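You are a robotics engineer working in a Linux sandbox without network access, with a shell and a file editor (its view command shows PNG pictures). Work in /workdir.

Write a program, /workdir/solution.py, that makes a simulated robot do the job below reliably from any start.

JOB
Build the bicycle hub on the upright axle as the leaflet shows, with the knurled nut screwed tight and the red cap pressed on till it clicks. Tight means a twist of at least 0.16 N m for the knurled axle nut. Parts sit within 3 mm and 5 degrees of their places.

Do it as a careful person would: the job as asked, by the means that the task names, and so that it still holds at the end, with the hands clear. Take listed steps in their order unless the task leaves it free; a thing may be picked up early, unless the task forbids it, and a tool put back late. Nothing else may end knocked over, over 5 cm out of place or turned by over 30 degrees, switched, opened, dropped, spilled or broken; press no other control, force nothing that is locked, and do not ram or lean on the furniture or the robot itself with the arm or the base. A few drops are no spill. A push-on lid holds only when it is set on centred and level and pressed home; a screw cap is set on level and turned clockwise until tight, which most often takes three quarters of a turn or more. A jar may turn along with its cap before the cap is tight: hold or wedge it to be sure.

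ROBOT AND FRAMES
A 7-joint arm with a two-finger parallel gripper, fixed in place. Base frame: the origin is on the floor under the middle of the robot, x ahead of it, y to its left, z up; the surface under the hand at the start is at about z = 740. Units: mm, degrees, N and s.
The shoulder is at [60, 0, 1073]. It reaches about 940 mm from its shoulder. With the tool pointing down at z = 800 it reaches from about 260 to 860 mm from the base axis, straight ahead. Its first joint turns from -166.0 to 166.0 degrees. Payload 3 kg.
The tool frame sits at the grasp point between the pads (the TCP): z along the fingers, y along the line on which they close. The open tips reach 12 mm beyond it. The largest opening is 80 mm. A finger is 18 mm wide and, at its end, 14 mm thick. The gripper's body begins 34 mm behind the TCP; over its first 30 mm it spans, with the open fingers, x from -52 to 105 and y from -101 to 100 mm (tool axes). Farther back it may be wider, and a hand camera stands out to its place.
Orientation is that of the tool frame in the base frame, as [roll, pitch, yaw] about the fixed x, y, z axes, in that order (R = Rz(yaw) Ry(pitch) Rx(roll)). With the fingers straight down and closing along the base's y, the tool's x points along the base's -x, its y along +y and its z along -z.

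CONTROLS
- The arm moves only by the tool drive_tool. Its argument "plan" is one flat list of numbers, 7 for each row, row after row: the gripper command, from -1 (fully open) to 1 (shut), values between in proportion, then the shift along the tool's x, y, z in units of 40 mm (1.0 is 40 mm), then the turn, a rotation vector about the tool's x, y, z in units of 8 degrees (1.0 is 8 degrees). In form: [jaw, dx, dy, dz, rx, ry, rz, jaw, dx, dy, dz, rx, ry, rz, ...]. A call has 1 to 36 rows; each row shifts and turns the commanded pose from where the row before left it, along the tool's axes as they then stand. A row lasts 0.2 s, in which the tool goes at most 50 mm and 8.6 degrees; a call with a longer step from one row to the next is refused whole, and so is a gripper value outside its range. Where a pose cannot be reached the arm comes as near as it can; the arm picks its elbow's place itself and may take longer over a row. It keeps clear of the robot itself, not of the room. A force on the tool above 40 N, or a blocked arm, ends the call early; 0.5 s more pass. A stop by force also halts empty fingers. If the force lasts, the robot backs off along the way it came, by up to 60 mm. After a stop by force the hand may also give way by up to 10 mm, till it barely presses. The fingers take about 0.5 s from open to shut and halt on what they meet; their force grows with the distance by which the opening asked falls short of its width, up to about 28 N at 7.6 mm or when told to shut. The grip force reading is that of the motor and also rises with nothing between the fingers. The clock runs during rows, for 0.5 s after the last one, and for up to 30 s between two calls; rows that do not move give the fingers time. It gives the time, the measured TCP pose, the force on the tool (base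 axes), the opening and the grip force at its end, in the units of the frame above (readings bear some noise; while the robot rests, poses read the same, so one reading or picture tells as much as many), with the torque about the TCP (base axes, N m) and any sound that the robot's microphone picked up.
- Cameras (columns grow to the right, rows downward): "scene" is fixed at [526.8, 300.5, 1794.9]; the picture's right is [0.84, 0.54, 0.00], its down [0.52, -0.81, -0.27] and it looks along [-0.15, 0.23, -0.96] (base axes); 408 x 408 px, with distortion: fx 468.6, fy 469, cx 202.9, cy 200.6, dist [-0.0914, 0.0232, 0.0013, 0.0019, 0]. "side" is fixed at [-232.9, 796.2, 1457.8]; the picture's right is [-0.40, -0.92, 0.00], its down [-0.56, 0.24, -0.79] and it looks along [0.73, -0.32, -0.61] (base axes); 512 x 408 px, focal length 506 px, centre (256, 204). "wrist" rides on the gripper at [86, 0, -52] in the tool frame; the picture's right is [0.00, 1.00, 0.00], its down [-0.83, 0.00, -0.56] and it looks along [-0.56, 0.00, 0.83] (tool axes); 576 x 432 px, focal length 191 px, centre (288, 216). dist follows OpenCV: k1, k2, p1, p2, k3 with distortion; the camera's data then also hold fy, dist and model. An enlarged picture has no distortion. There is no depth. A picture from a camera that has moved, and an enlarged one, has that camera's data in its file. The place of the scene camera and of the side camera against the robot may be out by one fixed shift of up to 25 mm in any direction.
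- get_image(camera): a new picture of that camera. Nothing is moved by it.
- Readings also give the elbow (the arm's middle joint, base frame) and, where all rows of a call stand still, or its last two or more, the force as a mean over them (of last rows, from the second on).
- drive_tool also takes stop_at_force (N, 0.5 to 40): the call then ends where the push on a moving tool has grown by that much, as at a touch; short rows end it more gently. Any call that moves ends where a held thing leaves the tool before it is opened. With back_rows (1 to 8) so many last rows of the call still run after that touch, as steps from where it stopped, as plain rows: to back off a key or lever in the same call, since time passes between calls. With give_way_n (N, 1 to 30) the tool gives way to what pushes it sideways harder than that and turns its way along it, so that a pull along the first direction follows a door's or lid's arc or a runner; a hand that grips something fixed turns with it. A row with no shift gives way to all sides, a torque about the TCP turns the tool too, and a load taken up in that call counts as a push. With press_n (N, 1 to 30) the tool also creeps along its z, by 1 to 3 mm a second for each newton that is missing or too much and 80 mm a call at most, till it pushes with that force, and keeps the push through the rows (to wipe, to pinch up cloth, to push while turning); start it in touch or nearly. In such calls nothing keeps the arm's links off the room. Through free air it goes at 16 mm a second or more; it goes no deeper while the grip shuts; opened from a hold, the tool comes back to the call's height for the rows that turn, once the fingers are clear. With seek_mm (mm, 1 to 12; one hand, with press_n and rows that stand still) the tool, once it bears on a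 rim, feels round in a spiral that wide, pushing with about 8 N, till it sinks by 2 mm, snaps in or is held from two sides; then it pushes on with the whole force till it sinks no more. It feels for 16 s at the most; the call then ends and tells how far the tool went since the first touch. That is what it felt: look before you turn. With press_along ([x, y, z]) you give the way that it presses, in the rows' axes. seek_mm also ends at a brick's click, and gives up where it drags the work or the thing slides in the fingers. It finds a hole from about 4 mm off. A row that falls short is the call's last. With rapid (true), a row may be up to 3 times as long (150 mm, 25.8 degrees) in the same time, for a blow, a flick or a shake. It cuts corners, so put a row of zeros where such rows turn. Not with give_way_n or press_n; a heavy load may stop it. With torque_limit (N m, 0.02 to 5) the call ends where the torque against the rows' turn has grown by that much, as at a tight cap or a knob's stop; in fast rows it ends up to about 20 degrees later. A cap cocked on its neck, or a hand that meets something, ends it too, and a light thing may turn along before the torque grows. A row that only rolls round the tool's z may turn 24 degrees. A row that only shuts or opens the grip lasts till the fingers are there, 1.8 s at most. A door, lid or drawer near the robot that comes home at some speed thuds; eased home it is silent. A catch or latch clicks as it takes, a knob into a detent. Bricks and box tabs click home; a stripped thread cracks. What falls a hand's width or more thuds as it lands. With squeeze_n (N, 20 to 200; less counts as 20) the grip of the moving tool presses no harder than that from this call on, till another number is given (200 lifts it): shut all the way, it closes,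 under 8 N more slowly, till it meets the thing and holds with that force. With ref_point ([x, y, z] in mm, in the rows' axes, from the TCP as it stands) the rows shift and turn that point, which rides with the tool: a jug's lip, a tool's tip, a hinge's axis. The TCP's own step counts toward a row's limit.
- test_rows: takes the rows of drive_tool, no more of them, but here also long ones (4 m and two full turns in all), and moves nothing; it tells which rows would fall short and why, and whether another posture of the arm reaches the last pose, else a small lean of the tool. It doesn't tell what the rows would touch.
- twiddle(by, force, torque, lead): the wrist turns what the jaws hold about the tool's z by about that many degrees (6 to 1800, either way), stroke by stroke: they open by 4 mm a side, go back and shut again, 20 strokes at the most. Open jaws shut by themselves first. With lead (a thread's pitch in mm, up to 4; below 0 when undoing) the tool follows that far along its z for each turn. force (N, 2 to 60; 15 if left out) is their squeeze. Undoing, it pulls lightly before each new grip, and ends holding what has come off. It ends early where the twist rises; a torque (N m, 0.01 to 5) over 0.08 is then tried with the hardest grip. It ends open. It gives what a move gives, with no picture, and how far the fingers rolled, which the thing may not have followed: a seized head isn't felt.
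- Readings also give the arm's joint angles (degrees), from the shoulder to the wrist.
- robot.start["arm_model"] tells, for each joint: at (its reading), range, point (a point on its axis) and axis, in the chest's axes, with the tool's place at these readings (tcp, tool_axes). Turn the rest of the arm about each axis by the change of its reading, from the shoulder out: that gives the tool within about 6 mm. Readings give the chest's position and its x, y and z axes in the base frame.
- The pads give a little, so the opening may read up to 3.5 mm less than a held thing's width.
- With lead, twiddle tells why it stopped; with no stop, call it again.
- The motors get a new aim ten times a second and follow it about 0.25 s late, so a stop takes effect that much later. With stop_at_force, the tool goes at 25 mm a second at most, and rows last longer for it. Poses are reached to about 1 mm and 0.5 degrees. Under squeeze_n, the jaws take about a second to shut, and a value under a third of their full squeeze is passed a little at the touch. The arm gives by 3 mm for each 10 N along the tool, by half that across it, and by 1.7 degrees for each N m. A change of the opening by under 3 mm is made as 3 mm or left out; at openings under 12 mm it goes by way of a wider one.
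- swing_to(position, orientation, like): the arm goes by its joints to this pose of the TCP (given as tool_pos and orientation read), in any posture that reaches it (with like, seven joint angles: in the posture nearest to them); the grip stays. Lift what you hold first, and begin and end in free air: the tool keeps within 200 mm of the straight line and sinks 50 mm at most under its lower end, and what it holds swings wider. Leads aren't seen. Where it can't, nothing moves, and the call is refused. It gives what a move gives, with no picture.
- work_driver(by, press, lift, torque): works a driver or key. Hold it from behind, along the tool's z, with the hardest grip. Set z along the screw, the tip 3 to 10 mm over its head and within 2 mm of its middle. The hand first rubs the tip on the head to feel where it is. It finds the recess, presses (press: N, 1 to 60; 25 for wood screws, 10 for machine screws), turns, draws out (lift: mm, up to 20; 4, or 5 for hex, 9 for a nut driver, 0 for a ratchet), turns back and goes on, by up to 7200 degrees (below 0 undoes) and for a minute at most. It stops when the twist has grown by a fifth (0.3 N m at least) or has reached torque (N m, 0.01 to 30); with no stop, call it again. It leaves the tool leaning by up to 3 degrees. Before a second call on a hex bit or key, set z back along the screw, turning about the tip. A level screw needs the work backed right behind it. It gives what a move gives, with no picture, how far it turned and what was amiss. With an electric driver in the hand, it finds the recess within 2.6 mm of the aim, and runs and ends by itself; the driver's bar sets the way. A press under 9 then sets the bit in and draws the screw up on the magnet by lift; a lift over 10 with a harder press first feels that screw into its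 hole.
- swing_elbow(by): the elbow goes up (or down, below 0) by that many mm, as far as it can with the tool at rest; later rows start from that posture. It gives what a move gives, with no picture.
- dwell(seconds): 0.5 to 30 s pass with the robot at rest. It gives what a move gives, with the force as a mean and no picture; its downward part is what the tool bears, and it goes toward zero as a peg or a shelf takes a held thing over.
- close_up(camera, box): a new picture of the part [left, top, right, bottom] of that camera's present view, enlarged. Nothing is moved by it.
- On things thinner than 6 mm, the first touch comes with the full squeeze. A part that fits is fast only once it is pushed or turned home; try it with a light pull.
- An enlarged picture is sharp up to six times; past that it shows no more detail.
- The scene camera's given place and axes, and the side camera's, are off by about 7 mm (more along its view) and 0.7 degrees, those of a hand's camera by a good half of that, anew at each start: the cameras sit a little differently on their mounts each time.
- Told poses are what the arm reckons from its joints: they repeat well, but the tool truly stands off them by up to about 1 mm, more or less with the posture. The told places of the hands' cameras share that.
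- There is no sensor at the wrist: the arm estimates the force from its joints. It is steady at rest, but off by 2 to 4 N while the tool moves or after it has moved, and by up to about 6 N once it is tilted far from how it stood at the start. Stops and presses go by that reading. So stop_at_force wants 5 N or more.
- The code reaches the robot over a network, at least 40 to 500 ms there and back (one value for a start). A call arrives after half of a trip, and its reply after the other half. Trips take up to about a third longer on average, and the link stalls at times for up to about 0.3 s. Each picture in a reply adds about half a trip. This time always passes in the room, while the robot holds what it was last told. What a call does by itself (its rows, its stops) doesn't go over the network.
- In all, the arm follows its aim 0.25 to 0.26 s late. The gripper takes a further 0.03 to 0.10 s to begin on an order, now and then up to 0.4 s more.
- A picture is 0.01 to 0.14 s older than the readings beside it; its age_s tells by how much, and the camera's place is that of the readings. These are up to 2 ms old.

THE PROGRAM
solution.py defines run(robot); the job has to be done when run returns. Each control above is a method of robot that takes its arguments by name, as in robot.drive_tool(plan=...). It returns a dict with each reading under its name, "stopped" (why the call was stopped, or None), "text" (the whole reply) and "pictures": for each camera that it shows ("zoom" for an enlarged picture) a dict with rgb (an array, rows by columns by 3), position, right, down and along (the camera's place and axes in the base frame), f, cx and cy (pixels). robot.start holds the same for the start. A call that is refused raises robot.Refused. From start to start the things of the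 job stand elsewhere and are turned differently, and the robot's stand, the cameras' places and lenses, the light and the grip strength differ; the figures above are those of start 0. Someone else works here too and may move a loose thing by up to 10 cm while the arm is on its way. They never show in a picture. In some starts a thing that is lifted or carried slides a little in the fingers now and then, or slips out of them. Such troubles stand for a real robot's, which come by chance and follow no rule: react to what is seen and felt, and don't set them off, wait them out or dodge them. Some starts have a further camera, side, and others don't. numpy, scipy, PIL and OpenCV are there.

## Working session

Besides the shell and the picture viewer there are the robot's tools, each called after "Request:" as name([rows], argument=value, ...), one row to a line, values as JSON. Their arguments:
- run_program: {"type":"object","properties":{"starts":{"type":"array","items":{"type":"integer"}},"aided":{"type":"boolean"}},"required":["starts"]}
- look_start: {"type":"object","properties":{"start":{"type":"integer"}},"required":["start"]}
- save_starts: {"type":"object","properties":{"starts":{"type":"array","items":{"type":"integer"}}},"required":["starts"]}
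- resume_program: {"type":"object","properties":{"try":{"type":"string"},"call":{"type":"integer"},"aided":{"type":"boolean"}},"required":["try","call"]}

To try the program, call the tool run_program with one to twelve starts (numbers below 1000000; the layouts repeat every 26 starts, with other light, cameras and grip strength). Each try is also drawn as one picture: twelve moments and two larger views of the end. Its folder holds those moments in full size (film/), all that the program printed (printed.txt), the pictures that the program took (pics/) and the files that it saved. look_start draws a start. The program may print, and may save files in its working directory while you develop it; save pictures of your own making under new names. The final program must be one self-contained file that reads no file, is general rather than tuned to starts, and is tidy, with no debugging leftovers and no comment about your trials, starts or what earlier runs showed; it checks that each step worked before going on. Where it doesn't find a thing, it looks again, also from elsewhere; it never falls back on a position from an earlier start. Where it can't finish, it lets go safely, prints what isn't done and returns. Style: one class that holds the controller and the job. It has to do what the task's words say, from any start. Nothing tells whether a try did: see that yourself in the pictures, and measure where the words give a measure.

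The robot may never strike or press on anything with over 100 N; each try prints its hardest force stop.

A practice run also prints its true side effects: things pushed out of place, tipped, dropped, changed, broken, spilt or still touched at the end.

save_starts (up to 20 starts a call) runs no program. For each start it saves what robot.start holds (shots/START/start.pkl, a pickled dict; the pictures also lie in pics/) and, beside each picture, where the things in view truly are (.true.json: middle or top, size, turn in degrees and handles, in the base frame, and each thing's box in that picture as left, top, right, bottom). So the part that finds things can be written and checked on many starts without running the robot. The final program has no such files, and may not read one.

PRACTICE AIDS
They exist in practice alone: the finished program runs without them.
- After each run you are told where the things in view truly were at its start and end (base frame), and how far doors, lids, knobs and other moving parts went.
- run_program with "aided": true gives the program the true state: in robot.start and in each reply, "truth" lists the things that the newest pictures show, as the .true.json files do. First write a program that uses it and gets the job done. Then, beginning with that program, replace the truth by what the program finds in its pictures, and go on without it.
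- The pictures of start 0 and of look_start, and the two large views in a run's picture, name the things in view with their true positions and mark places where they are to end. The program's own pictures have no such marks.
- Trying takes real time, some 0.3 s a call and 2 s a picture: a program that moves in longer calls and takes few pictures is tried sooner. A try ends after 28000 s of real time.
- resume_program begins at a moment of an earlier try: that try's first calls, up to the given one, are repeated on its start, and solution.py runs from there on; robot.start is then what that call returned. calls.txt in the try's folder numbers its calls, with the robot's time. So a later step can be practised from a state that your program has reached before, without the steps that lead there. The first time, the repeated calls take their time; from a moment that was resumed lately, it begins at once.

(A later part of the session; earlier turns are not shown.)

```bash
cd /workdir && cat src/d_look.py src/e_job.py src/z_dev.py dev/devlog.py dev/mk.sh dev/tr.sh
```

```text
    def find_leaflet(self):
        self.move(self.over_axle(290, back=60, lean=35))
        self.enlarge(np.array([288, 190]), 200)
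        t = [t for t in self.robot.truth if t['name'] == 'leaflet'][0]
        heading = t['yaw'] + 90
        self.leaflet = at(t['centre'], self.axle[2]) - LEAFLET_DEPTH / 2 * way(heading), heading

    def true_parts(self):
        out = []
        for t in self.robot.truth:
            kind = [k for k in OUTLINES if k in t['name']]
            if kind and t['centre'][2] < 790 and apart(t['centre'], self.axle) > 12:
                axis = UP if t['tilt'] < 30 or (t['tilt'] > 150 and kind[0] != 'cap') else -UP if t['tilt'] > 150 else way(t['yaw'])
                out.append(Part(kind[0], np.array(t['centre'], float), axis))
        return out

    def survey(self, view):
        self.go(self.over_axle(360, back=150))
        self.snap()
        self.loose = self.true_parts()
        if not self.fitted:
            for u in (96, 288, 480):
                for v in (72, 216):
                    self.enlarge(np.array([u, v]), 100)

    def inspect(self, part):
        self.zoom(part.centre, 30 + widest(part.kind) + half_height(part.kind))
        near = [p for p in self.true_parts() if p.kind == part.kind and apart(p.centre, part.centre) < 25]
        return near[0] if near else None

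    def top_on_axle(self, kind, home):
        self.go(self.over_axle(215, back=50))
        self.zoom(self.axle + (home + AXLE_TOP) / 2 * UP, 70)
        tops = [t['foot_top_z'][1] - self.axle[2] for t in self.robot.truth if kind in t['name'] and apart(t['centre'], self.axle) < 3 and t['foot_top_z'][1] - self.axle[2] > home - 5]
        return tops[0] if tops else None

    # ---- taking a part ----

    @staticmethod
    def grip_width(part):
        """The part's width where the fingers hold it: an upright shell is held by its boss, a lying one by a flange."""
        return 2 * (widest(part.kind) if is_lying(part) else OUTLINES[part.kind][0][0])

    def grip_pose(self, part, heading, lean):
        """The pose that holds a part as deeply as the table, or the shell's flange, lets the fingers go."""
        centre, floor = part.centre, self.ground(part.centre) + 0.5
        if part.kind == 'shell' and is_lying(part):
            centre, floor = centre + SHELL_FLANGE * part.axis, centre[2] - TIP
        elif part.kind == 'shell':
            floor = centre[2] + SHELL_FLANGE + 3
        side = np.sign(lean)
        edge = attitude(heading, lean) @ [side * PAD, 0, TIP]
        return Pose(at(centre, floor) - edge - side * PAD * max(1 - abs(lean) / 45, 0) * way(heading), heading, lean)

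    def ways_to_take(self, part):
        """Yields (cost, part, heading, lean to take it with, lean to set it down with, or None to carry it to the axle).

        Taking a part with one lean and setting it down with another tips it over.
        """
        forward, backward = ((30, -55), (-45, 45)) if part.kind == 'shell' else ((22, -48), (-45, 24))
        shifts = [(5 + abs(lean) / 10, lean, lean) for lean in (-15, -25, -35, -45, 15, 25)]
        if is_lying(part):
            for axis in (part.axis,) if part.kind == 'cap' else (part.axis, -part.axis):
                end, heading = part._replace(axis=axis), heading_of(axis)
                yield 0, end, heading + 180, *forward
                yield 1, end, heading, *backward
                for cost, lean, _ in [(4, 0, 0)] + shifts:
                    yield from ((cost, end, heading + turn, lean, lean) for turn in (0, 180))
            return
        ways = [(0, 0, None)] if is_upright(part) else [(0, *forward), (1, *backward), (4, 0, 0)]
        for turn in range(-90, 196, 15):
            for cost, lean, after in ways + shifts:
                yield cost + abs(turn) / 150, part, azimuth(part.centre) + turn, lean, after

    def plan_grip(self, part, shunned):
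        """The best way to take a part: the pose, the opening, the part as held, and the lean to set it down with."""
        points, plans = self.obstacles(but=part), []
        for cost, end, heading, lean, after in self.ways_to_take(part):
            pose = self.grip_pose(end, heading, lean)
            if not within_reach(pose):
                continue
            cost += 3 * sum(abs(wrap(heading - other)) < 40 for other in shunned)
            for spare in (18, 8):
                opening = self.grip_width(part) + spare
                room = self.clearance([raised(pose, by) for by in range(0, 160, 20)], points, opening)
                if room > 2.5:
                    plans.append((cost + (spare < 18) + max(16 - room, 0) / 5, pose, opening, end, after))
                    break
        plans.sort(key=lambda plan: plan[0])
        number, _ = self.first_feasible([plan[1] for plan in plans], self.look_height(part))
        return None if number is None else plans[number][1:]

    @staticmethod
    def look_height(part):
        """How far over its grip the hand looks at a part: so that the fingers stay above the tallest loose one."""
        return 50.0 if part.kind == 'shell' and not is_lying(part) else 85.0

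    def replace(self, part, seen):
        self.loose = [other for other in self.loose if other is not part] + ([seen] if seen else [])

    def close_in(self, part):
        """Brings the hand over a part until a look from there confirms the plan; the part as seen and the plan."""
        shunned = []
        for _ in range(6):
            plan = self.plan_grip(part, shunned)
            if plan is None:
                break
            pose, opening, end, after = plan
            self.set_jaws(opening)
            if not self.go(raised(pose, self.look_height(part))):
                break
            seen = self.inspect(part)
            if seen is None:
                shunned.append(pose.heading)
                if len(shunned) > 1:
                    break
                continue
            self.replace(part, seen)
            agreement = seen.axis @ end.axis
            same = apart(seen.centre, part.centre) < 12 and (agreement if part.kind == 'cap' else abs(agreement)) > 0.99
            part = seen
            if same:
                end = seen._replace(axis=seen.axis * np.sign(agreement))
                turn = wrap(heading_of(end.axis) - heading_of(plan[2].axis)) if is_lying(end) else 0.0
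                pose = self.grip_pose(end, pose.heading + turn, pose.lean)
                if within_reach(pose) and self.clearance([pose], self.obstacles(but=part), opening) > 2.5:
                    return part, (pose, opening, end, after)
        return part, None

    def holds(self, width):
        return -4.0 < self.width - width < 2.0

    def take(self, part, pose):
        """Comes down round a part and shuts the fingers; True if they hold it."""
        self.move(raised(pose, self.look_height(part) - 5))
        blocked = self.lower(raised(pose, 12), 8, step=5.0) or self.lower(pose, 8, step=2.0)
        if not blocked or self.pos[2] < pose.pos[2] + 2:
            opening = self.width
            self.set_jaws(0)
            if self.holds(self.grip_width(part)):
                self.replace(part, None)
                self.load = (surface(part) - self.pos) @ self.axes
                return True
            self.set_jaws(opening)
        self.rise(pose.pos[2] + self.look_height(part))
        return False

    def let_go(self, width):
        self.set_jaws(min(width + 16, 80))
        self.load = None

    def set_down(self, lean):
        """Sets the held part down on a free, handy spot of the table, with that lean of the hand."""
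        points, width, plans = self.obstacles(), self.width, []
        for back in (-60, 0, 60, 110):
            for left in (-280, -220, -160, -100, 100, 160, 220, 280):
                spot = self.over_axle(0, back, left).pos
                room = np.hypot(*(points - spot)[:, :2].T).min()
                cost = max(110 - room, 0) / 20 + abs(apart(spot, SHOULDER) - 560) / 60 + apart(spot, self.pos) / 300
                for turn in (180, 135, 90, 45, 0, -45):
                    heading = azimuth(spot) + turn
                    depth = max(tip_depth(lean), -(self.load @ attitude(heading, lean)[2]).min())
                    pose = Pose(spot + depth * UP, heading, lean)
                    if room > 45 and within_reach(pose):
                        plans.append((cost + abs(wrap(heading - self.aim.heading)) / 200, pose))
        plans.sort(key=lambda plan: plan[0])
        clear = [pose for _, pose in plans[:80] if self.clearance([pose, raised(pose, 60)], points, width + 16) > 4]
        _, pose = self.first_feasible(clear, 30)
        if pose is None:
            raise RuntimeError('there is no free spot to set a part down on')
        if self.go(raised(pose, 30)) and self.holds(width):
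            self.lower(raised(pose, -3), 6, step=2.0)
        elif self.holds(width):
            raise RuntimeError('the arm was stopped on its way')
        self.let_go(width)
        self.rise(self.pos[2] + 70)

    def fetch(self, kind):
        """Ends with an upright part of that kind in the upright hand, after re-standing it if need be; True if so."""
        view, tried = 0, []
        for _ in range(14):
            known = [part for part in self.loose if part.kind == kind and all(apart(part.centre, spot) > 15 for spot in tried)]
            if not known:
                if view == 6:
                    return False
                self.survey(view)
                view += 1
                continue
            part, plan = self.close_in(min(known, key=lambda part: apart(part.centre, self.axle)))
            if plan is None:
                tried.append(part.centre)
                continue
            pose, _, _, after = plan
            if self.take(part, pose):
                if after is None:
                    return True
                self.set_down(after)
            view, tried = 0, []
            self.survey(view)
        return False

    # ---- fitting a part ----

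    def thread_on(self, kind, home):
        """Carries the held part to the axle, lowers it over the tip and lets go; the height of its top, or None."""
        width, hang = self.width, self.load[:, 2].max()
        heading = self.aim.heading + azimuth(self.axle) - azimuth(self.pos)

        def bottom_at(height):
            return Pose(self.tip + (height + hang) * UP, heading, 0.0)

        # As low as the palm, the fingers or the part's own seat allow.
        goal = bottom_at({'spacer': max(home - 13, 122), 'bearing': 136, 'shell': 57, 'nut': 142, 'cap': 153}[kind])
        if self.go(bottom_at(AXLE_TOP + 24)) and self.move(bottom_at(AXLE_TOP + 8), rest=2):
            met = self.lower(bottom_at(AXLE_TOP - 6), 6, step=1.5)
            if met and self.holds(width) and self.pos[2] > bottom_at(AXLE_TOP - 3).pos[2]:
                self.drive(self.still(2), press_n=10, seek_mm=5)
                self.rebase()
            if self.holds(width) and self.pos[2] < bottom_at(AXLE_TOP - 3).pos[2]:
                self.lower(goal, 12 if kind == 'bearing' else 7, step=2.0)
                self.let_go(width)
                return self.pos[2] - self.tip[2] - hang + 2 * half_height(kind)
        if self.holds(width):
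            self.rise(self.pos[2] + 25)
            self.set_down(0.0)
        else:
            self.let_go(width)
        return None

    def push_down(self, home, opening, heading, lean=0.0, ahead=0.0, short=0.8):
        """Pushes on the stack with the finger tips, astride the axle; the height at which they came to rest.

        The arm gives under the load, so the push goes in short strokes, each steered back onto the axle's line.
        """
        edge = attitude(heading, lean) @ [PAD * np.sign(lean), 0, TIP] - ahead * way(heading)

        def tips_at(height):
            return Pose(self.tip + height * UP - edge, heading, lean)

        def height():
            return (self.pos + edge - self.tip)[2]

        self.go(tips_at(AXLE_TOP + 30))
        self.set_jaws(opening)
        self.move(tips_at(max(AXLE_TOP, home) + 10), rest=2)
        self.lower(tips_at(home), 6, step=4.0)
        idle = self.reply['contact_force'][2]
        for _ in range(40):
            spare = HARDEST_PUSH - (self.reply['contact_force'][2] - idle)
            if spare < 2 or height() < home + short or 'click' in self.heard:
                break
            miss = tips_at(height()).pos - self.pos
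            steer = miss * max(1 - 0.6 / max(np.linalg.norm(miss), 0.6), 0)
            stroke = min(np.clip(height() - home, 2, 8), spare / 2)
            if self.lower(Pose(self.aim.pos + steer - stroke * UP, heading, lean), spare + 5, step=2.0):
                break
        rest = height()
        self.rise(tips_at(AXLE_TOP + 30).pos[2])
        return rest

    def push_low_bearing(self, home):
        """Pushes the first bearing down to its spacer. The palm would meet the axle, so the hand leans far over."""
        lean, opening, plans = 55.0, 17.0, []
        self.push_down(AXLE_TOP - 42, opening, self.aim.heading, short=2.5)
        points = self.obstacles()
        points = points[np.hypot(*(points - self.axle)[:, :2].T) > 16]
        for turn in range(-90, 151, 15):
            heading = azimuth(self.axle) + turn
            pose = Pose(self.axle + home * UP - attitude(heading, lean) @ [PAD, 0, TIP], heading, lean)
            room = self.clearance([raised(pose, by) for by in range(0, 140, 20)], points, opening)
            if within_reach(pose) and room > 3:
                plans.append((abs(turn - 55) / 40 + max(12 - room, 0), pose))
        _, pose = self.first_feasible([pose for _, pose in sorted(plans, key=lambda plan: plan[0])], AXLE_TOP + 30 - home)
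        if pose is None:
            raise RuntimeError('the hand has no room beside the axle')
        return self.push_down(home, opening, pose.heading, lean)

    def tighten_nut(self, top):
        """Runs the nut down and pulls it tight; True if the twist rose as far as asked twice in a row."""
        pose = Pose(self.tip + (top + 1) * UP, azimuth(self.tip), 0.0)
        self.set_jaws(43)
        if not self.go(raised(pose, 35)) or self.lower(pose, 8):
            return False
        stops = 0
        for _ in range(9):
            reply = self.note(self.robot.twiddle(by=540, force=25, torque=NUT_TWIST, lead=NUT_PITCH))
            self.rebase()
            if reply['stopped'] and 'torque' not in reply['stopped']:
                break
            stops = 0 if not reply['stopped'] else stops + 1 if abs(reply['fingers rolled']) < 15 else 1
            if stops == 2:
                # A last pull with the hardest grip, as tight as the pads go.
                self.set_jaws(0)
                self.drive([[self.jaw, 0, 0, 0, 0, 0, 0.25]] * 4 + self.still(1))
                break
        self.set_jaws(43)
        self.rebase()
        return stops == 2

    def drive_home(self, kind, home, top):
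        """Brings the part that is on the axle, with its top at that height, to its seat; True if it is felt there."""
        self.rise(self.axle[2] + AXLE_TOP + 45)
        self.heard = ''
        if home < 100:
            return kind == 'spacer' or abs(self.push_low_bearing(home) - home) < 2
        if kind == 'nut' and not self.tighten_nut(top):
            return False
        opening = {'shell': 24, 'bearing': 17, 'spacer': 14, 'nut': 17, 'cap': 0}[kind]
        rest = self.push_down(home, opening, self.aim.heading, short=-2 if kind == 'cap' else 0.8)
        self.robot.say('rest', kind, rest, home, self.heard)
        return abs(rest - home) < 2

    def fit(self, kind, home):
        """One step of the leaflet."""
        top = None
        for _ in range(6):
            if top is None:
                if not self.fetch(kind):
                    raise RuntimeError(f'no {kind} was found within reach')
                top = self.thread_on(kind, home)
            felt = top is not None and self.drive_home(kind, home, top)
            self.rise(self.axle[2] + AXLE_TOP + 45)
            top = self.top_on_axle(kind, home)
            if felt and top is not None and abs(top - home) < 3:
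                self.fitted.append(Part(kind, self.axle + (home - half_height(kind)) * UP, UP))
                return
            if top is None:
                self.survey(0)
        raise RuntimeError(f'the {kind} did not go home')

    def build(self):
        self.find_axle()
        self.feel_axle()
        self.find_leaflet()
        for kind, home in STEPS:
            self.robot.say('STEP', kind)
            self.fit(kind, home)
        self.go(self.over_axle(300, back=80))


def run(robot):
    spy = Spy(robot); spy.owner = b = HubBuilder.__new__(HubBuilder)
    try:
        b.__init__(spy); b.build()
        print('ok', b.axle.round(1), b.mount.round(1))
    except RuntimeError as e: print('FAILED', e)
    finally: spy.close()

import pickle as _pk
class Spy:
    """Development only: records every reply."""
    def __init__(s, robot):
        s._r=robot; s.start=robot.start; s.Refused=robot.Refused; s.f=open('trace.txt','w'); s.n=0; s.pics=[]; s.truth=robot.start.get('truth'); s.owner=None; s.old={}
    def say(s,*a):
        print('    #',*a,file=s.f); s.f.flush()
    def __getattr__(s,name):
        def fn(**k):
            import sys
            fr=sys._getframe(1); who=[]
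            while fr and len(who)<5:
                if fr.f_code.co_name not in ('drive','move','<module>','enlarge','run','build','fit'): who.append(fr.f_code.co_name)
                if fr.f_code.co_name=='run': break
                fr=fr.f_back
            who='<'.join(who[:3])
            r=getattr(s._r,name)(**k); s.n+=1
            if r.get('truth'): s.truth=r['truth']
            opts={a:b for a,b in k.items() if a not in('plan','box','camera')}
            o=s.owner
            if 'tool_pos' in r:
                extra=[l[:150] for l in r['text'].split('\n') if not l.startswith('stop') and l.split(':')[0] not in ('time','tool_pos','orientation','contact_force','mean force','moment','width','grasp_force','joint angles','elbow','chest position','chest axes',"joints allow a turn about the tool's z of")]
                print(s.n,who,len(k.get('plan',[]))//7,list(opts.values()) or '','t',r['time'],r['tool_pos'],[round(a) for a in r['orientation']],'F',[round(a) for a in r['contact_force']],'w',r['width'],'q',[round(q) for q in r['joint angles']],(r['stopped'] or '').split('; the commanded')[0][:110],extra or '',file=s.f)
            else: print(s.n,who,name,r['text'][:120] if name=='test_rows' else '',file=s.f)
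            for t in r.get('truth') or []:
                key=(t['name'],tuple(t['centre']),t['tilt'])
                if key not in s.old and s.n>1 and t['size'][0]<60 and t['size'][2]<80: print('      truth',t['name'],t['centre'],'yaw',t['yaw'],'tilt',t['tilt'],file=s.f)
                s.old[key]=1
            for c,p in (r.get('pictures') or {}).items():
                s.pics.append(dict(p,n=s.n,who=who,kind=c,pos=o.pos,tool_axes=o.axes,mount=o.mount.copy(),width=o.width,truth=r.get('truth'),state={a:getattr(o,a) for a in ('axle','facing','leaflet','colour') if hasattr(o,a)},fitted=[tuple(p) for p in o.fitted],loose=[tuple(p) for p in o.loose]))
            s.f.flush()
            return r
        return fn
    def close(s): _pk.dump(s.pics,open('pics.pkl','wb'))
cd /workdir; cat src/a_head.py src/b_vision.py src/c_robot.py src/d_look.py src/e_job.py dev/devlog.py src/z_dev.py > solution.py; python -c "import ast;ast.parse(open('solution.py').read())"
#!/bin/sh
# usage: tr.sh dir
sed 's/ q \[[^]]*\]//; s/the force on the tool //; s/changed by as much as was asked/F/' /workdir/runs/$1/trace.txt | cut -c1-${2:-220}
```

```bash
cd /workdir && ls runs runs/015_start0 runs/015_start4 pics shots/0 shots/0/pics; du -sh runs/*; grep -l leant runs/*/trace.txt; grep -h leant runs/*/trace.txt | cut -c1-500 | head -8
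```

```text
pics:

runs:
003_start3
004_start1
005_start0
005_start13
005_start2
005_start5
005_start6
005_start7
006_start13
007_start13
008_start13
009_start13
010_start13
011_start13
012_start1
013_start1
014_start1
015_start0
015_start4
015_start5
015_start7

runs/015_start0:
calls.txt
film.png
pics.pkl
printed.txt
solution.py
trace.txt

runs/015_start4:
calls.txt
film.png
printed.txt
solution.py
trace.txt

shots/0:
pics
start.pkl

shots/0/pics:
000_scene.json
000_scene.png
000_scene.true.json
000_side.json
000_side.png
000_side.true.json
000_wrist.json
000_wrist.png
000_wrist.true.json
624K	runs/003_start3
15M	runs/004_start1
20M	runs/005_start0
20M	runs/005_start13
20M	runs/005_start2
20M	runs/005_start5
20M	runs/005_start6
20M	runs/005_start7
1.2M	runs/006_start13
1.1M	runs/007_start13
1.1M	runs/008_start13
1.1M	runs/009_start13
1.1M	runs/010_start13
1.1M	runs/011_start13
19M	runs/012_start1
24M	runs/013_start1
1.8M	runs/014_start1
21M	runs/015_start0
1.1M	runs/015_start4
24M	runs/015_start5
29M	runs/015_start7
runs/015_start4/trace.txt
runs/015_start7/trace.txt
57 lower<take<fetch 9 [8] t 109.1 [855.1, 215.0, 754.2] [-180, 15, -165] F [1, -2, 2] w 45.1 q [9, 73, 11, 54, -15, 39, 6]  ['the forearm leant on something, up to 5 N']
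58 set_jaws<take<fetch 4  t 111.0 [854.4, 215.7, 754.5] [180, 15, -165] F [0, -3, 4] w 26.6 q [9, 73, 11, 54, -15, 39, 6]  ['the forearm leant on something, up to 8 N']
220 lower<take<fetch 16 [8] t 629.6 [765.7, 358.3, 770.9] [-180, -15, 27] F [-2, -1, 1] w 36.8 q [8, 66, 26, 70, -36, 36, -162]  ['the wrist leant on something, up to 18 N']
221 lower<take<fetch 9 [8] t 631.2 [768.0, 359.2, 771.8] [-180, -15, 27] F [-2, 0, 1] w 36.8 q [9, 66, 26, 69, -36, 36, -162] stopped in row 4: the arm was blocked (hand on something outside) ['the wrist leant on something, up to 40 N', 'hardest press of base, trunk or arm so far: 38 N']
222 rise<take<fetch 4  t 632.9 [767.6, 358.7, 837.2] [-180, -15, 27] F [-1, -1, 1] w 36.8 q [7, 59, 28, 74, -35, 40, -163]  ['the wrist leant on something, up to 13 N', 'hardest press of base, trunk or arm so far: 38 N']
230 lower<take<fetch 16 [8] t 657.4 [765.0, 358.9, 771.5] [180, -15, 27] F [-2, -1, 1] w 36.8 q [9, 65, 24, 70, -35, 36, -163]  ['the wrist leant on something, up to 22 N', 'hardest press of base, trunk or arm so far: 38 N']
231 lower<take<fetch 9 [8] t 658.9 [766.8, 360.1, 772.4] [-180, -16, 27] F [-2, -1, -1] w 36.8 q [10, 65, 24, 70, -35, 35, -163] stopped in row 3: the arm was blocked (hand on something outside) ['the wrist leant on something, up to 43 N', 'hardest press of base, trunk or arm so far: 39 N']
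232 rise<take<fetch 4  t 660.5 [766.8, 360.0, 837.5] [180, -16, 27] F [-1, -1, -1] w 36.8 q [8, 58, 27, 74, -34, 39, -164]  ['the wrist leant on something, up to 12 N', 'hardest press of base, trunk or arm so far: 39 N']
```

```bash
cd /workdir && python - <<'E'
import pickle
P=pickle.load(open('runs/015_start0/pics.pkl','rb'))
for i,p in enumerate(P): print(i,p['n'],p['who'],p['kind'],p['rgb'].shape,round(p['f']),p['pos'].round())
print(P[8].keys()); print(P[8]['truth'])
E
cat shots/0/pics/*scene.true.json | head -80
```

```text
0 1 snap<__init__ wrist (432, 576, 3) 191 [ 352.  336. 1145.]
1 3 zoom<find_axle zoom (432, 576, 3) 732 [ 442.  438. 1030.]
2 5 zoom<find_axle zoom (432, 576, 3) 791 [453. 497. 956.]
3 7 zoom<find_axle zoom (432, 576, 3) 638 [452. 495. 955.]
4 9 zoom<find_axle zoom (432, 576, 3) 790 [452. 495. 956.]
5 11 zoom<find_axle zoom (432, 576, 3) 863 [452. 496. 956.]
6 13 zoom<find_axle zoom (432, 576, 3) 751 [452. 495. 940.]
7 26 find_leaflet zoom (432, 576, 3) 275 [ 409.  453. 1031.]
8 28 snap<survey<fetch wrist (432, 576, 3) 191 [ 346.  389. 1100.]
9 29 survey<fetch zoom (432, 576, 3) 550 [ 346.  389. 1100.]
10 30 survey<fetch zoom (432, 576, 3) 550 [ 346.  389. 1100.]
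11 31 survey<fetch zoom (432, 576, 3) 550 [ 346.  389. 1100.]
12 32 survey<fetch zoom (432, 576, 3) 550 [ 346.  389. 1100.]
13 33 survey<fetch zoom (432, 576, 3) 550 [ 346.  389. 1100.]
14 34 survey<fetch zoom (432, 576, 3) 550 [ 346.  389. 1100.]
15 38 zoom<inspect<close_in zoom (432, 576, 3) 1062 [498. 387. 837.]
16 50 zoom<top_on_axle zoom (432, 576, 3) 867 [417. 460. 956.]
17 54 zoom<inspect<close_in zoom (432, 576, 3) 1023 [581. 537. 837.]
18 93 zoom<top_on_axle zoom (432, 576, 3) 854 [416. 460. 956.]
19 97 zoom<inspect<close_in zoom (432, 576, 3) 517 [240. 681. 864.]
20 116 zoom<top_on_axle zoom (432, 576, 3) 742 [417. 459. 955.]
21 118 snap<survey<fetch wrist (432, 576, 3) 191 [ 346.  389. 1100.]
22 120 snap<survey<fetch wrist (432, 576, 3) 191 [ 346.  390. 1100.]
23 122 snap<survey<fetch wrist (432, 576, 3) 191 [ 346.  390. 1100.]
24 124 snap<survey<fetch wrist (432, 576, 3) 191 [ 346.  389. 1100.]
25 126 snap<survey<fetch wrist (432, 576, 3) 191 [ 347.  389. 1100.]
26 128 snap<survey<fetch wrist (432, 576, 3) 191 [ 346.  388. 1100.]
dict_keys(['position', 'right', 'down', 'along', 'f', 'cx', 'cy', 'age_s', 'rgb', 'n', 'who', 'kind', 'pos', 'tool_axes', 'mount', 'width', 'truth', 'state', 'fitted', 'loose'])
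[{'name': 'axle spacer', 'centre': [353.0, 704.0, 746.0], 'size': [18.0, 18.0, 13.0], 'yaw': 56.0, 'tilt': 0, 'foot_top_z': [740.0, 753.0]}, {'name': 'sealed bearing', 'centre': [581.0, 537.0, 744.0], 'size': [27.0, 27.0, 8.0], 'yaw': 19.0, 'tilt': 0, 'foot_top_z': [740.0, 748.0]}, {'name': 'hub shell', 'centre': [240.0, 681.0, 776.0], 'size': [52.0, 52.0, 72.0], 'yaw': 52.0, 'tilt': 0, 'foot_top_z': [740.0, 812.0]}, {'name': 'sealed bearing', 'centre': [782.0, 487.0, 744.0], 'size': [27.0, 27.0, 8.0], 'yaw': 139.0, 'tilt': 0, 'foot_top_z': [740.0, 748.0]}, {'name': 'axle spacer', 'centre': [499.0, 387.0, 746.0], 'size': [18.0, 18.0, 13.0], 'yaw': -140.0, 'tilt': 0, 'foot_top_z': [740.0, 753.0]}, {'name': 'knurled axle nut', 'centre': [357.0, 578.0, 746.0], 'size': [27.0, 27.0, 12.0], 'yaw': -21.0, 'tilt': 0, 'foot_top_z': [740.0, 752.0]}, {'name': 'axle end cap', 'centre': [566.0, 315.0, 747.0], 'size': [19.0, 19.0, 15.0], 'yaw': -123.0, 'tilt': 0, 'foot_top_z': [740.0, 755.0]}]
{"time_s": 0.0, "things": [{"name": "axle spacer", "centre": [353.0, 704.0, 746.0], "size": [18.0, 18.0, 13.0], "yaw": 56.0, "tilt": 0, "foot_top_z": [740.0, 753.0], "box": [237, 152, 245, 162]}, {"name": "sealed bearing", "centre": [581.0, 537.0, 744.0], "size": [27.0, 27.0, 8.0], "yaw": 19.0, "tilt": 0, "foot_top_z": [740.0, 748.0], "box": [282, 261, 295, 273]}, {"name": "hub shell", "centre": [240.0, 681.0, 776.0], "size": [52.0, 52.0, 72.0], "yaw": 52.0, "tilt": 0, "foot_top_z": [740.0, 812.0], "box": [184, 121, 208, 151]}, {"name": "sealed bearing", "centre": [782.0, 487.0, 744.0], "size": [27.0, 27.0, 8.0], "yaw": 139.0, "tilt": 0, "foot_top_z": [740.0, 748.0], "box": [349, 329, 362, 342]}, {"name": "axle spacer", "centre": [499.0, 387.0, 746.0], "size": [18.0, 18.0, 13.0], "yaw": -140.0,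 "tilt": 0, "foot_top_z": [740.0, 753.0], "box": [218, 299, 227, 308]}, {"name": "knurled axle nut", "centre": [357.0, 578.0, 746.0], "size": [27.0, 27.0, 12.0], "yaw": -21.0, "tilt": 0, "foot_top_z": [740.0, 752.0], "box": [208, 194, 220, 207]}, {"name": "axle end cap", "centre": [566.0, 315.0, 747.0], "size": [19.0, 19.0, 15.0], "yaw": -123.0, "tilt": 0, "foot_top_z": [740.0, 755.0], "box": [227, 345, 236, 354]}]}
```

```bash
cd /workdir && sed -n 50,66p runs/015_start7/trace.txt | cut -c1-260; python - <<'E'
import pickle,json,numpy as np
s=pickle.load(open('shots/7/start.pkl','rb'))
print(s.keys()); 
print(json.dumps(s['arm_model']))
for n in (7,4,0):
  T={}
  for c in ('scene','side','wrist'):
    try:
        for t in json.load(open(f'shots/{n}/pics/000_{c}.true.json'))['things']: T[(t['name'],tuple(t['centre']))]=t
    except Exception as e: pass
  print(n)
  for t in T.values(): print('  ',t['name'],t['centre'],t['size'],t['yaw'])
E
```

```text
45 lower<set_down<fetch 19 [6] t 85.7 [659.2, -141.6, 758.3] [-180, 15, -148] F [0, 0, 0] w 17.7 q [-32, 41, 18, 117, 1, 14, -52] stopped in row 17: the force on the tool changed by as much as was asked 
      truth axle spacer [659.0, -142.0, 747.0] yaw -120.0 tilt 0
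46 set_jaws<let_go<set_down 4  t 87.5 [659.2, -141.6, 758.2] [-180, 15, -148] F [0, 0, 0] w 33.6 q [-32, 41, 18, 117, 1, 14, -52]  
      truth axle spacer [660.0, -142.0, 746.0] yaw -120.0 tilt 0
47 rise<set_down<fetch 4  t 89.2 [658.5, -141.1, 828.2] [-180, 15, -148] F [1, -1, -1] w 33.6 q [-35, 32, 20, 120, 3, 20, -52]  
48 go<survey<fetch 17  t 93.5 [616.9, 77.9, 1098.2] [-180, 0, 180] F [0, -1, -1] w 33.6 q [-22, 2, 30, 113, -1, 66, 8]  
49 go<survey<fetch 2  t 94.8 [620.1, 79.7, 1098.4] [-180, 0, -180] F [0, -1, -1] w 33.6 q [-22, 2, 30, 112, -1, 66, 9]  
50 snap<survey<fetch get_image 
51 survey<fetch close_up 
52 survey<fetch close_up 
53 survey<fetch close_up 
54 survey<fetch close_up 
55 survey<fetch close_up 
56 survey<fetch close_up 
57 can_follow<first_feasible<plan_grip test_rows every row is in reach
58 set_jaws<close_in<fetch 4  t 101.3 [620.1, 79.6, 1098.7] [-180, 0, -180] F [0, -1, -1] w 36.5 q [-22, 2, 30, 112, -1, 66, 9]  
59 go<close_in<fetch 14  t 105.0 [760.5, -41.9, 835.1] [-180, 0, 147] F [0, 0, 0] w 36.5 q [-19, 46, 20, 89, -18, 49, 40]  
dict_keys(['stopped', 'text', 'time', 'tool_pos', 'orientation', 'contact_force', 'moment', 'width', 'grasp_force', 'joint angles', 'elbow', 'chest position', 'chest axes', 'pictures', 'arm_model'])
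{"at": [-13.38, -30.86, -2.15, 134.41, -1.1, 76.52, -14.93], "range": [[-164.0, 164.0], [-99.0, 99.0], [-164.0, 164.0], [6.0, 174.0], [-164.0, 164.0], [-33.0, 179.0], [-209.0, 119.0]], "point": [[60.0, 0.0, 0.0], [60.0, 0.0, 0.0], [-97.7, 37.5, 271.3], [-29.6, 18.1, 313.5], [349.3, -84.8, 303.7], [349.3, -84.8, 303.7], [434.2, -107.5, 196.6]], "axis": [[0.0, 0.0, 1.0], [0.2315, 0.9728, 0.0], [-0.4991, 0.1187, 0.8584], [0.2627, 0.9647, 0.0193], [0.9392, -0.251, -0.2344], [0.2584, 0.9661, 0.0005], [-0.0012, 0.0009, -1.0]], "slides": [false, false, false, false, false, false, false], "tcp": [434.1, -107.4, 96.6], "tool_axes": [[-1.0, 0.0008, 0.0012], [0.0008, 1.0, 0.0009], [-0.0012, 0.0009, -1.0]]}
7
   axle spacer [878.0, 56.0, 746.0] [18.0, 18.0, 13.0] -119.0
   sealed bearing [796.0, 189.0, 744.0] [27.0, 27.0, 8.0] 71.0
   hub shell [642.0, 250.0, 776.0] [52.0, 52.0, 72.0] 129.0
   sealed bearing [645.0, 9.0, 744.0] [27.0, 27.0, 8.0] -153.0
   axle spacer [761.0, -43.0, 746.0] [18.0, 18.0, 13.0] 84.0
   knurled axle nut [914.0, -106.0, 746.0] [27.0, 27.0, 12.0] -163.0
   axle end cap [778.0, -90.0, 747.0] [19.0, 19.0, 15.0] 167.0
4
   axle spacer [554.0, 383.0, 746.0] [18.0, 18.0, 13.0] 87.0
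   sealed bearing [491.0, 526.0, 744.0] [27.0, 27.0, 8.0] 125.0
   hub shell [695.0, 383.0, 776.0] [52.0, 52.0, 72.0] 9.0
   sealed bearing [855.0, 216.0, 744.0] [27.0, 27.0, 8.0] 53.0
   axle spacer [603.0, 201.0, 746.0] [18.0, 18.0, 13.0] -166.0
   knurled axle nut [778.0, 187.0, 746.0] [27.0, 27.0, 12.0] -104.0
   axle end cap [765.0, 359.0, 747.0] [19.0, 19.0, 15.0] -55.0
0
   axle spacer [353.0, 704.0, 746.0] [18.0, 18.0, 13.0] 56.0
   sealed bearing [581.0, 537.0, 744.0] [27.0, 27.0, 8.0] 19.0
   hub shell [240.0, 681.0, 776.0] [52.0, 52.0, 72.0] 52.0
   sealed bearing [782.0, 487.0, 744.0] [27.0, 27.0, 8.0] 139.0
   axle spacer [499.0, 387.0, 746.0] [18.0, 18.0, 13.0] -140.0
   knurled axle nut [357.0, 578.0, 746.0] [27.0, 27.0, 12.0] -21.0
   axle end cap [566.0, 315.0, 747.0] [19.0, 19.0, 15.0] -123.0
```

View /workdir/runs/015_start4/film.png

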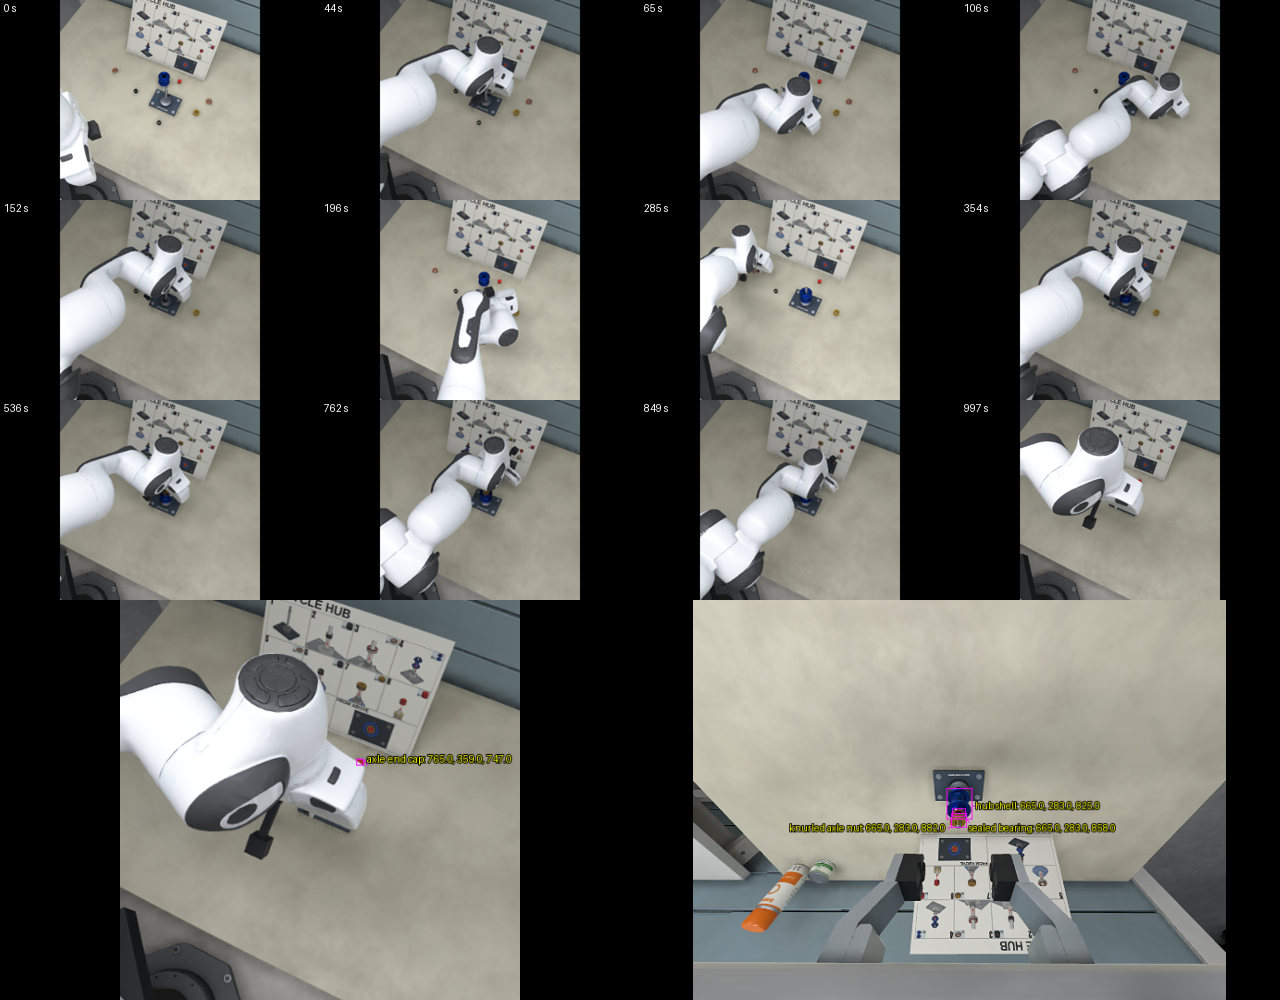

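```bash
cd /workdir && cat > dev/arm.py <<'E'
import pickle,re,sys,numpy as np
from scipy.spatial.transform import Rotation as Ro
def model(n): return pickle.load(open(f'/workdir/shots/{n}/start.pkl','rb'))['arm_model']
def fk(m,q):
    R=np.eye(3); t=np.array([0,0,1073.]); P=[];A=[]
    for p,a,d in zip(np.array(m['point']),np.array(m['axis']),np.array(q)-m['at']):
        P.append(R@p+t);A.append(R@a)
        R=R@Ro.from_rotvec(a*d/np.linalg.norm(a),degrees=True).as_matrix(); t=P[-1]-R@p
    return np.array(P),np.array(A),R@m['tcp']+t,R@np.array(m['tool_axes']).T
def trace(d):
    out=[]
    for l in open(f'/workdir/runs/{d}/trace.txt'):
        g=re.match(r'(\d+) (\S+) .*? t [\d.]+ (\[.*?\]) (\[.*?\]) F.*? q (\[.*?\])(.*)',l)
        if g: out.append((int(g[1]),g[2],np.array(eval(g[3])),eval(g[4]),np.array(eval(g[5]),float),g[6]))
    return out
E
python - <<'E'
import sys; sys.path.insert(0,'/workdir/dev')
from arm import *
np.set_printoptions(precision=0,suppress=True)
m=model(4); tip=np.array([665,283,902.3])
for n,who,pos,ori,q,rest in trace('015_start4'):
    if 'leant' in rest and n<240:
        P,A,t,R=fk(m,q); W=P[4]; z5=A[4]; y5=A[5]; x5=np.cross(y5,z5)
        print(n,t-pos,'W',W,'tip in link5',np.array([x5,y5,z5])@(tip-W),rest[-60:])
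# min-norm prediction
def ik(m,q,pos,Rg,steps=8):
    P,A,t0,R0=fk(m,q)
    rv=Ro.from_matrix(Rg@R0.T).as_rotvec()
    q=q.copy()
    for s in list(np.arange(1,steps+1)/steps)+[1,1,1]:
        P,A,t,R=fk(m,q)
        e=np.r_[(t0+s*(pos-t0)-t)/1000,(Ro.from_rotvec(s*rv)*Ro.from_matrix(R0@R.T)).as_rotvec()]
        J=np.c_[np.cross(A,(t-P)/1000),A].T
        q+=np.degrees(J.T@np.linalg.solve(J@J.T+1e-4*np.eye(6),e))
    return q
for d,s in (('015_start4',4),('015_start7',7)):
  m=model(s); T=trace(d)
  for a,b in zip(T,T[1:]):
    if np.linalg.norm(a[2]-b[2])>120 and a[0]<220:
        q=ik(m,a[4],b[2],Ro.from_euler('xyz',b[3],degrees=True).as_matrix(),20)
        print(b[0],b[1][:22],b[4],q-b[4],'dW',fk(m,q)[0][4]-fk(m,b[4])[0][4])
E
```

```text
57 [-2.  2. -4.] W [722. 171. 927.] tip in link5 [ 25. 125.   2.]   ['the forearm leant on something, up to 5 N']
58 [-1.  1. -4.] W [722. 171. 927.] tip in link5 [ 25. 125.   2.]   ['the forearm leant on something, up to 8 N']
220 [ 2. -5. -3.] W [660. 268. 946.] tip in link5 [24. 10. 38.]   ['the wrist leant on something, up to 18 N']
221 [1. 6. 4.] W [659. 277. 951.] tip in link5 [33.  3. 37.] o 40 N', 'hardest press of base, trunk or arm so far: 38 N']
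222 [ -5.   2. -10.] W [ 655.  276. 1006.] tip in link5 [77.  6. 71.] o 13 N', 'hardest press of base, trunk or arm so far: 38 N']
230 [  8. -11.   2.] W [662. 266. 951.] tip in link5 [28. 14. 41.] o 22 N', 'hardest press of base, trunk or arm so far: 38 N']
231 [2. 2. 3.] W [657. 277. 951.] tip in link5 [31.  3. 39.] o 43 N', 'hardest press of base, trunk or arm so far: 39 N']
232 [-2.  6.  1.] W [ 654.  280. 1014.] tip in link5 [86.  4. 73.] o 12 N', 'hardest press of base, trunk or arm so far: 39 N']
37 go<close_in<fetch [  2.  27.  18. 120. -14.  34.  10.] [ 1.  0. -1.  1.  0. -0. -0.] dW [-4.  1. -6.]
43 go<thread_on [  7.  30.  20.  99. -13.  54.   8.] [ 0.  0.  1. -0.  0. -0. -0.] dW [-2.  6.  3.]
53 go<close_in<fetch [  8.  62.  13.  61. -15.  44.   6.] [-0.  0. -0. -0. -0. -1.  1.] dW [ 2. -8. -1.]
60 go<set_down<fetch [ -2.  39.   8. 114. -20.  12.  14.] [ 1.  0. -1.  0.  3.  0. -1.] dW [-2.  6. -4.]
64 go<survey<fetch [ -5.  -5.  24. 120.   2.  65. -27.] [-6. -0.  5. -0.  1. -0. -1.] dW [1. 0. 3.]
68 go<close_in<fetch [ -6.  36.  15. 105. -14.  41.   9.] [ 2. -0. -2. -0.  3. -0. -2.] dW [0. 3. 1.]
74 go<thread_on [  4.  31.  24.  99. -15.  54.   9.] [ 1. -1. -1. -0.  1. -0. -0.] dW [-1.  3.  6.]
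104 rise<push_down<push_lo [-44.  55.  69. 116.  10.  23. -89.] [ 0. -1. -1. -0.  1.  0. -1.] dW [ 1. -2. -1.]
110 go<close_in<fetch [ 16.  51.  22.  76. -20.  57.  10.] [-0. -0. -0. -0.  0.  0. -0.] dW [ 4. -6.  4.]
116 go<thread_on [  4.  26.  25.  96. -12.  61.   7.] [ 0.  0. -1. -1.  0.  0.  0.] dW [ 2. -2.  2.]
133 go<close_in<fetch [ 28.  44.  27.  96. -25.  47.  15.] [ 1. -1. -1. -1.  1. -0. -1.] dW [ 6. -2.  7.]
139 go<thread_on [  6.  30.  22.  98. -14.  54.   8.] [-0.  1.  1.  0.  0. -0.  0.] dW [-0. -1. -7.]
160 go<close_in<fetch [ 17.  34.  22. 110. -20.  40.  13.] [-0.  0. -0. -0.  1. -1. -1.] dW [ 3. -3. -2.]
166 go<thread_on [  7.  30.  21.  98. -13.  54.   8.] [-1.  0.  1.  0. -1. -0.  0.] dW [ 0. -2. -4.]
184 go<close_in<fetch [  5.  52.  14.  76. -13.  54.   7.] [-0. -0. -0.  0. -0. -0.  0.] dW [ 1. -6.  3.]
190 go<thread_on [  7.  30.  21.  98. -12.  54.   8.] [ 1.  0. -1.  0. -0. -0. -1.] dW [-0. -1. -4.]
217 go<close_in<fetch [   7.   58.   28.   74.  -35.   40. -162.] [-2.  1.  4. -0. -4.  2.  1.] dW [ 1. -3. -0.]
37 go<close_in<fetch [ -7.  63.  16.  59.  -9.  46. -30.] [ 1. -0. -1.  1.  3. -0. -1.] dW [-2.  4. -5.]
44 go<set_down<fetch [-33.  37.  18. 119.   2.  16. -52.] [-5.  1.  5. -0. -8.  0.  5.] dW [-1. -8. -1.]
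48 go<survey<fetch [-22.   2.  30. 113.  -1.  66.   8.] [ 8. -0. -8. -0.  0. -0.  0.] dW [-1.  3.  4.]
59 go<close_in<fetch [-19.  46.  20.  89. -18.  49.  40.] [ 2. -1. -4.  0.  3. -1. -2.] dW [-2. -6.  2.]
65 go<thread_on [-13.  40.  25.  84. -18.  60.  40.] [ 1. -0. -1.  0.  1. -0. -0.] dW [-1.  3. -0.]
75 go<close_in<fetch [  3.  57.  18.  68. -17.  58.  83.] [ 1. -1. -2.  0.  1. -1. -1.] dW [-0. -4.  2.]
81 go<thread_on [ -6.  38.  16.  84. -12.  59.  82.] [-1.  1.  1.  0. -0. -0.  0.] dW [-0. -1. -6.]
112 rise<push_down<push_lo [-58.  64.  69. 105.  -5.  27. -78.] [ 0. -0. -1.  0.  0. -1.  1.] dW [-1.  1. -2.]
117 go<close_in<fetch [ -7.  35.  32. 108. -26.  45.  16.] [ 0.  0.  1. -0. -0. -0.  1.] dW [-0.  5.  3.]
123 go<thread_on [-15.  37.  29.  81. -19.  67.  10.] [ 0. -0. -1. -0.  1.  0. -0.] dW [-0. -2.  4.]
150 go<close_in<fetch [-24.  30.  25. 119. -22.  36.  14.] [-0. -0.  0. -0.  1. -0.  0.] dW [ 1. -3.  3.]
156 go<thread_on [-15.  40.  27.  84. -20.  60.  11.] [ 1.  0. -0.  0.  0.  0. -0.] dW [-1.  7. -5.]
179 go<close_in<fetch [-32.  33.  19. 112. -17.  38.  11.] [ 1. -0. -0. -0.  1.  0. -1.] dW [1. 2. 4.]
185 go<thread_on [-14.  40.  27.  84. -20.  60.  11.] [ 1.  0. -1.  0.  1.  0. -1.] dW [ 0. -3. -4.]
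211 go<close_in<fetch [ -20.   69.   26.   56.  -65.   39. -113.] [ 1. -0. -2. -0.  1. -1. -0.] dW [ 1.  3. -2.]
218 go<set_down<fetch [-19.  36.  13. 117. -92.  31. -54.] [ 3. -1. -4.  0.  1. -3.  0.] dW [-2. -3. -0.]
```

```bash
cd /workdir && cat > dev/show.py <<'E'
import sys,pickle,numpy as np,cv2
def load(d):
    P=pickle.load(open(f'/workdir/runs/{d}/pics.pkl','rb'))
    for p in P:
        if isinstance(p['rgb'],bytes): p['rgb']=cv2.imdecode(np.frombuffer(p['rgb'],np.uint8),1)
    return P
def mont(ims,cols,out,scale=1.0,labels=None):
    ims=[cv2.resize(np.ascontiguousarray(i),None,fx=scale,fy=scale,interpolation=cv2.INTER_AREA) for i in ims]
    h=max(i.shape[0] for i in ims); w=max(i.shape[1] for i in ims)
    M=np.zeros((h*((len(ims)+cols-1)//cols),w*cols,3),np.uint8)
    for k,i in enumerate(ims):
        if i.ndim==2: i=np.dstack([i]*3)
        i=i.copy()
        if labels: cv2.putText(i,str(labels[k]),(3,14),0,0.45,(255,255,0),1)
        M[k//cols*h:k//cols*h+i.shape[0],k%cols*w:k%cols*w+i.shape[1]]=i
    cv2.imwrite(out,M[...,::-1])
E
python - <<'E'
import sys; sys.path.insert(0,'/workdir/dev')
from show import *
P=load('015_start0')
print([t for t in P[7]['truth'] if t['size'][0]>60])
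mont([P[i]['rgb'] for i in (7,8,9,10,11,12,13,14,15)],3,'/workdir/dev/a.png',0.8)
E
```

```text
[{'name': 'leaflet', 'centre': [617.0, 748.0, 873.0], 'size': [420.0, 193.0, 265.0], 'yaw': -56.0, 'tilt': 0, 'foot_top_z': [740.0, 1005.0]}]
```

View /workdir/dev/a.png

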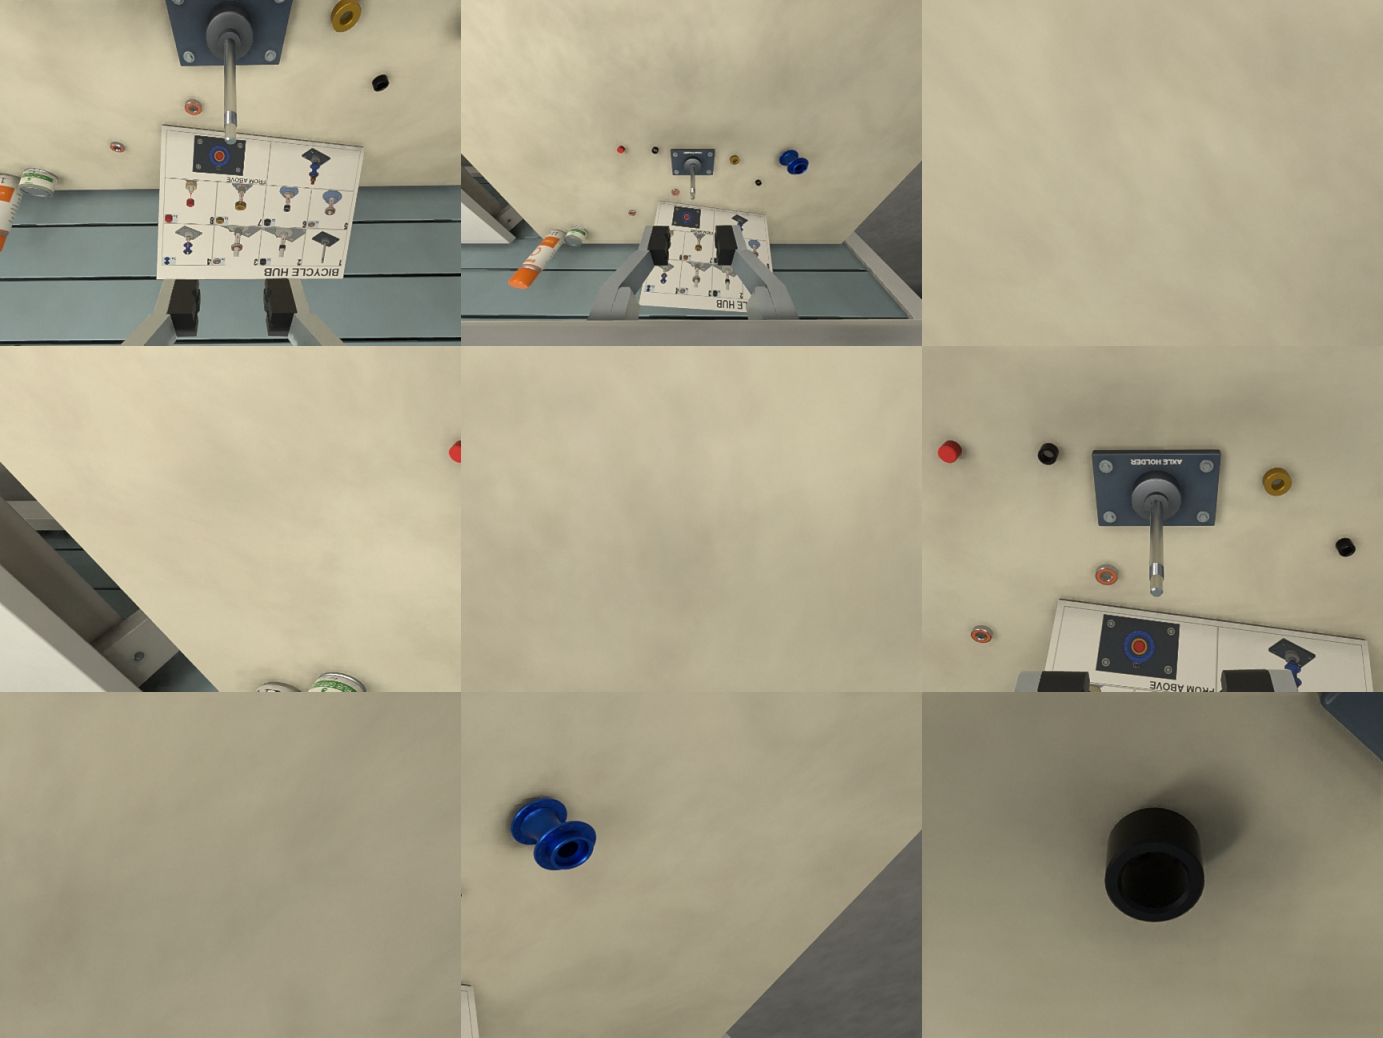

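```bash
cd /workdir && python - <<'E'
import sys; sys.path.insert(0,'/workdir/dev')
from show import *
ims=[]
for d in ('015_start5','015_start7','013_start1'):
    P=load(d)
    ims+=[p['rgb'] for p in P if 'top_on' in p['who']][:7]
    while len(ims)%7: ims.append(ims[-1]*0)
for d in ('015_start5','015_start7','013_start1'):
    P=load(d)
    ims+=[p['rgb'] for p in P if 'inspect' in p['who']][-7:]
    while len(ims)%7: ims.append(ims[-1]*0)
mont([i[:,72:-72] for i in ims],7,'/workdir/dev/a.png',0.48)
E
```

```text
(no output)
```

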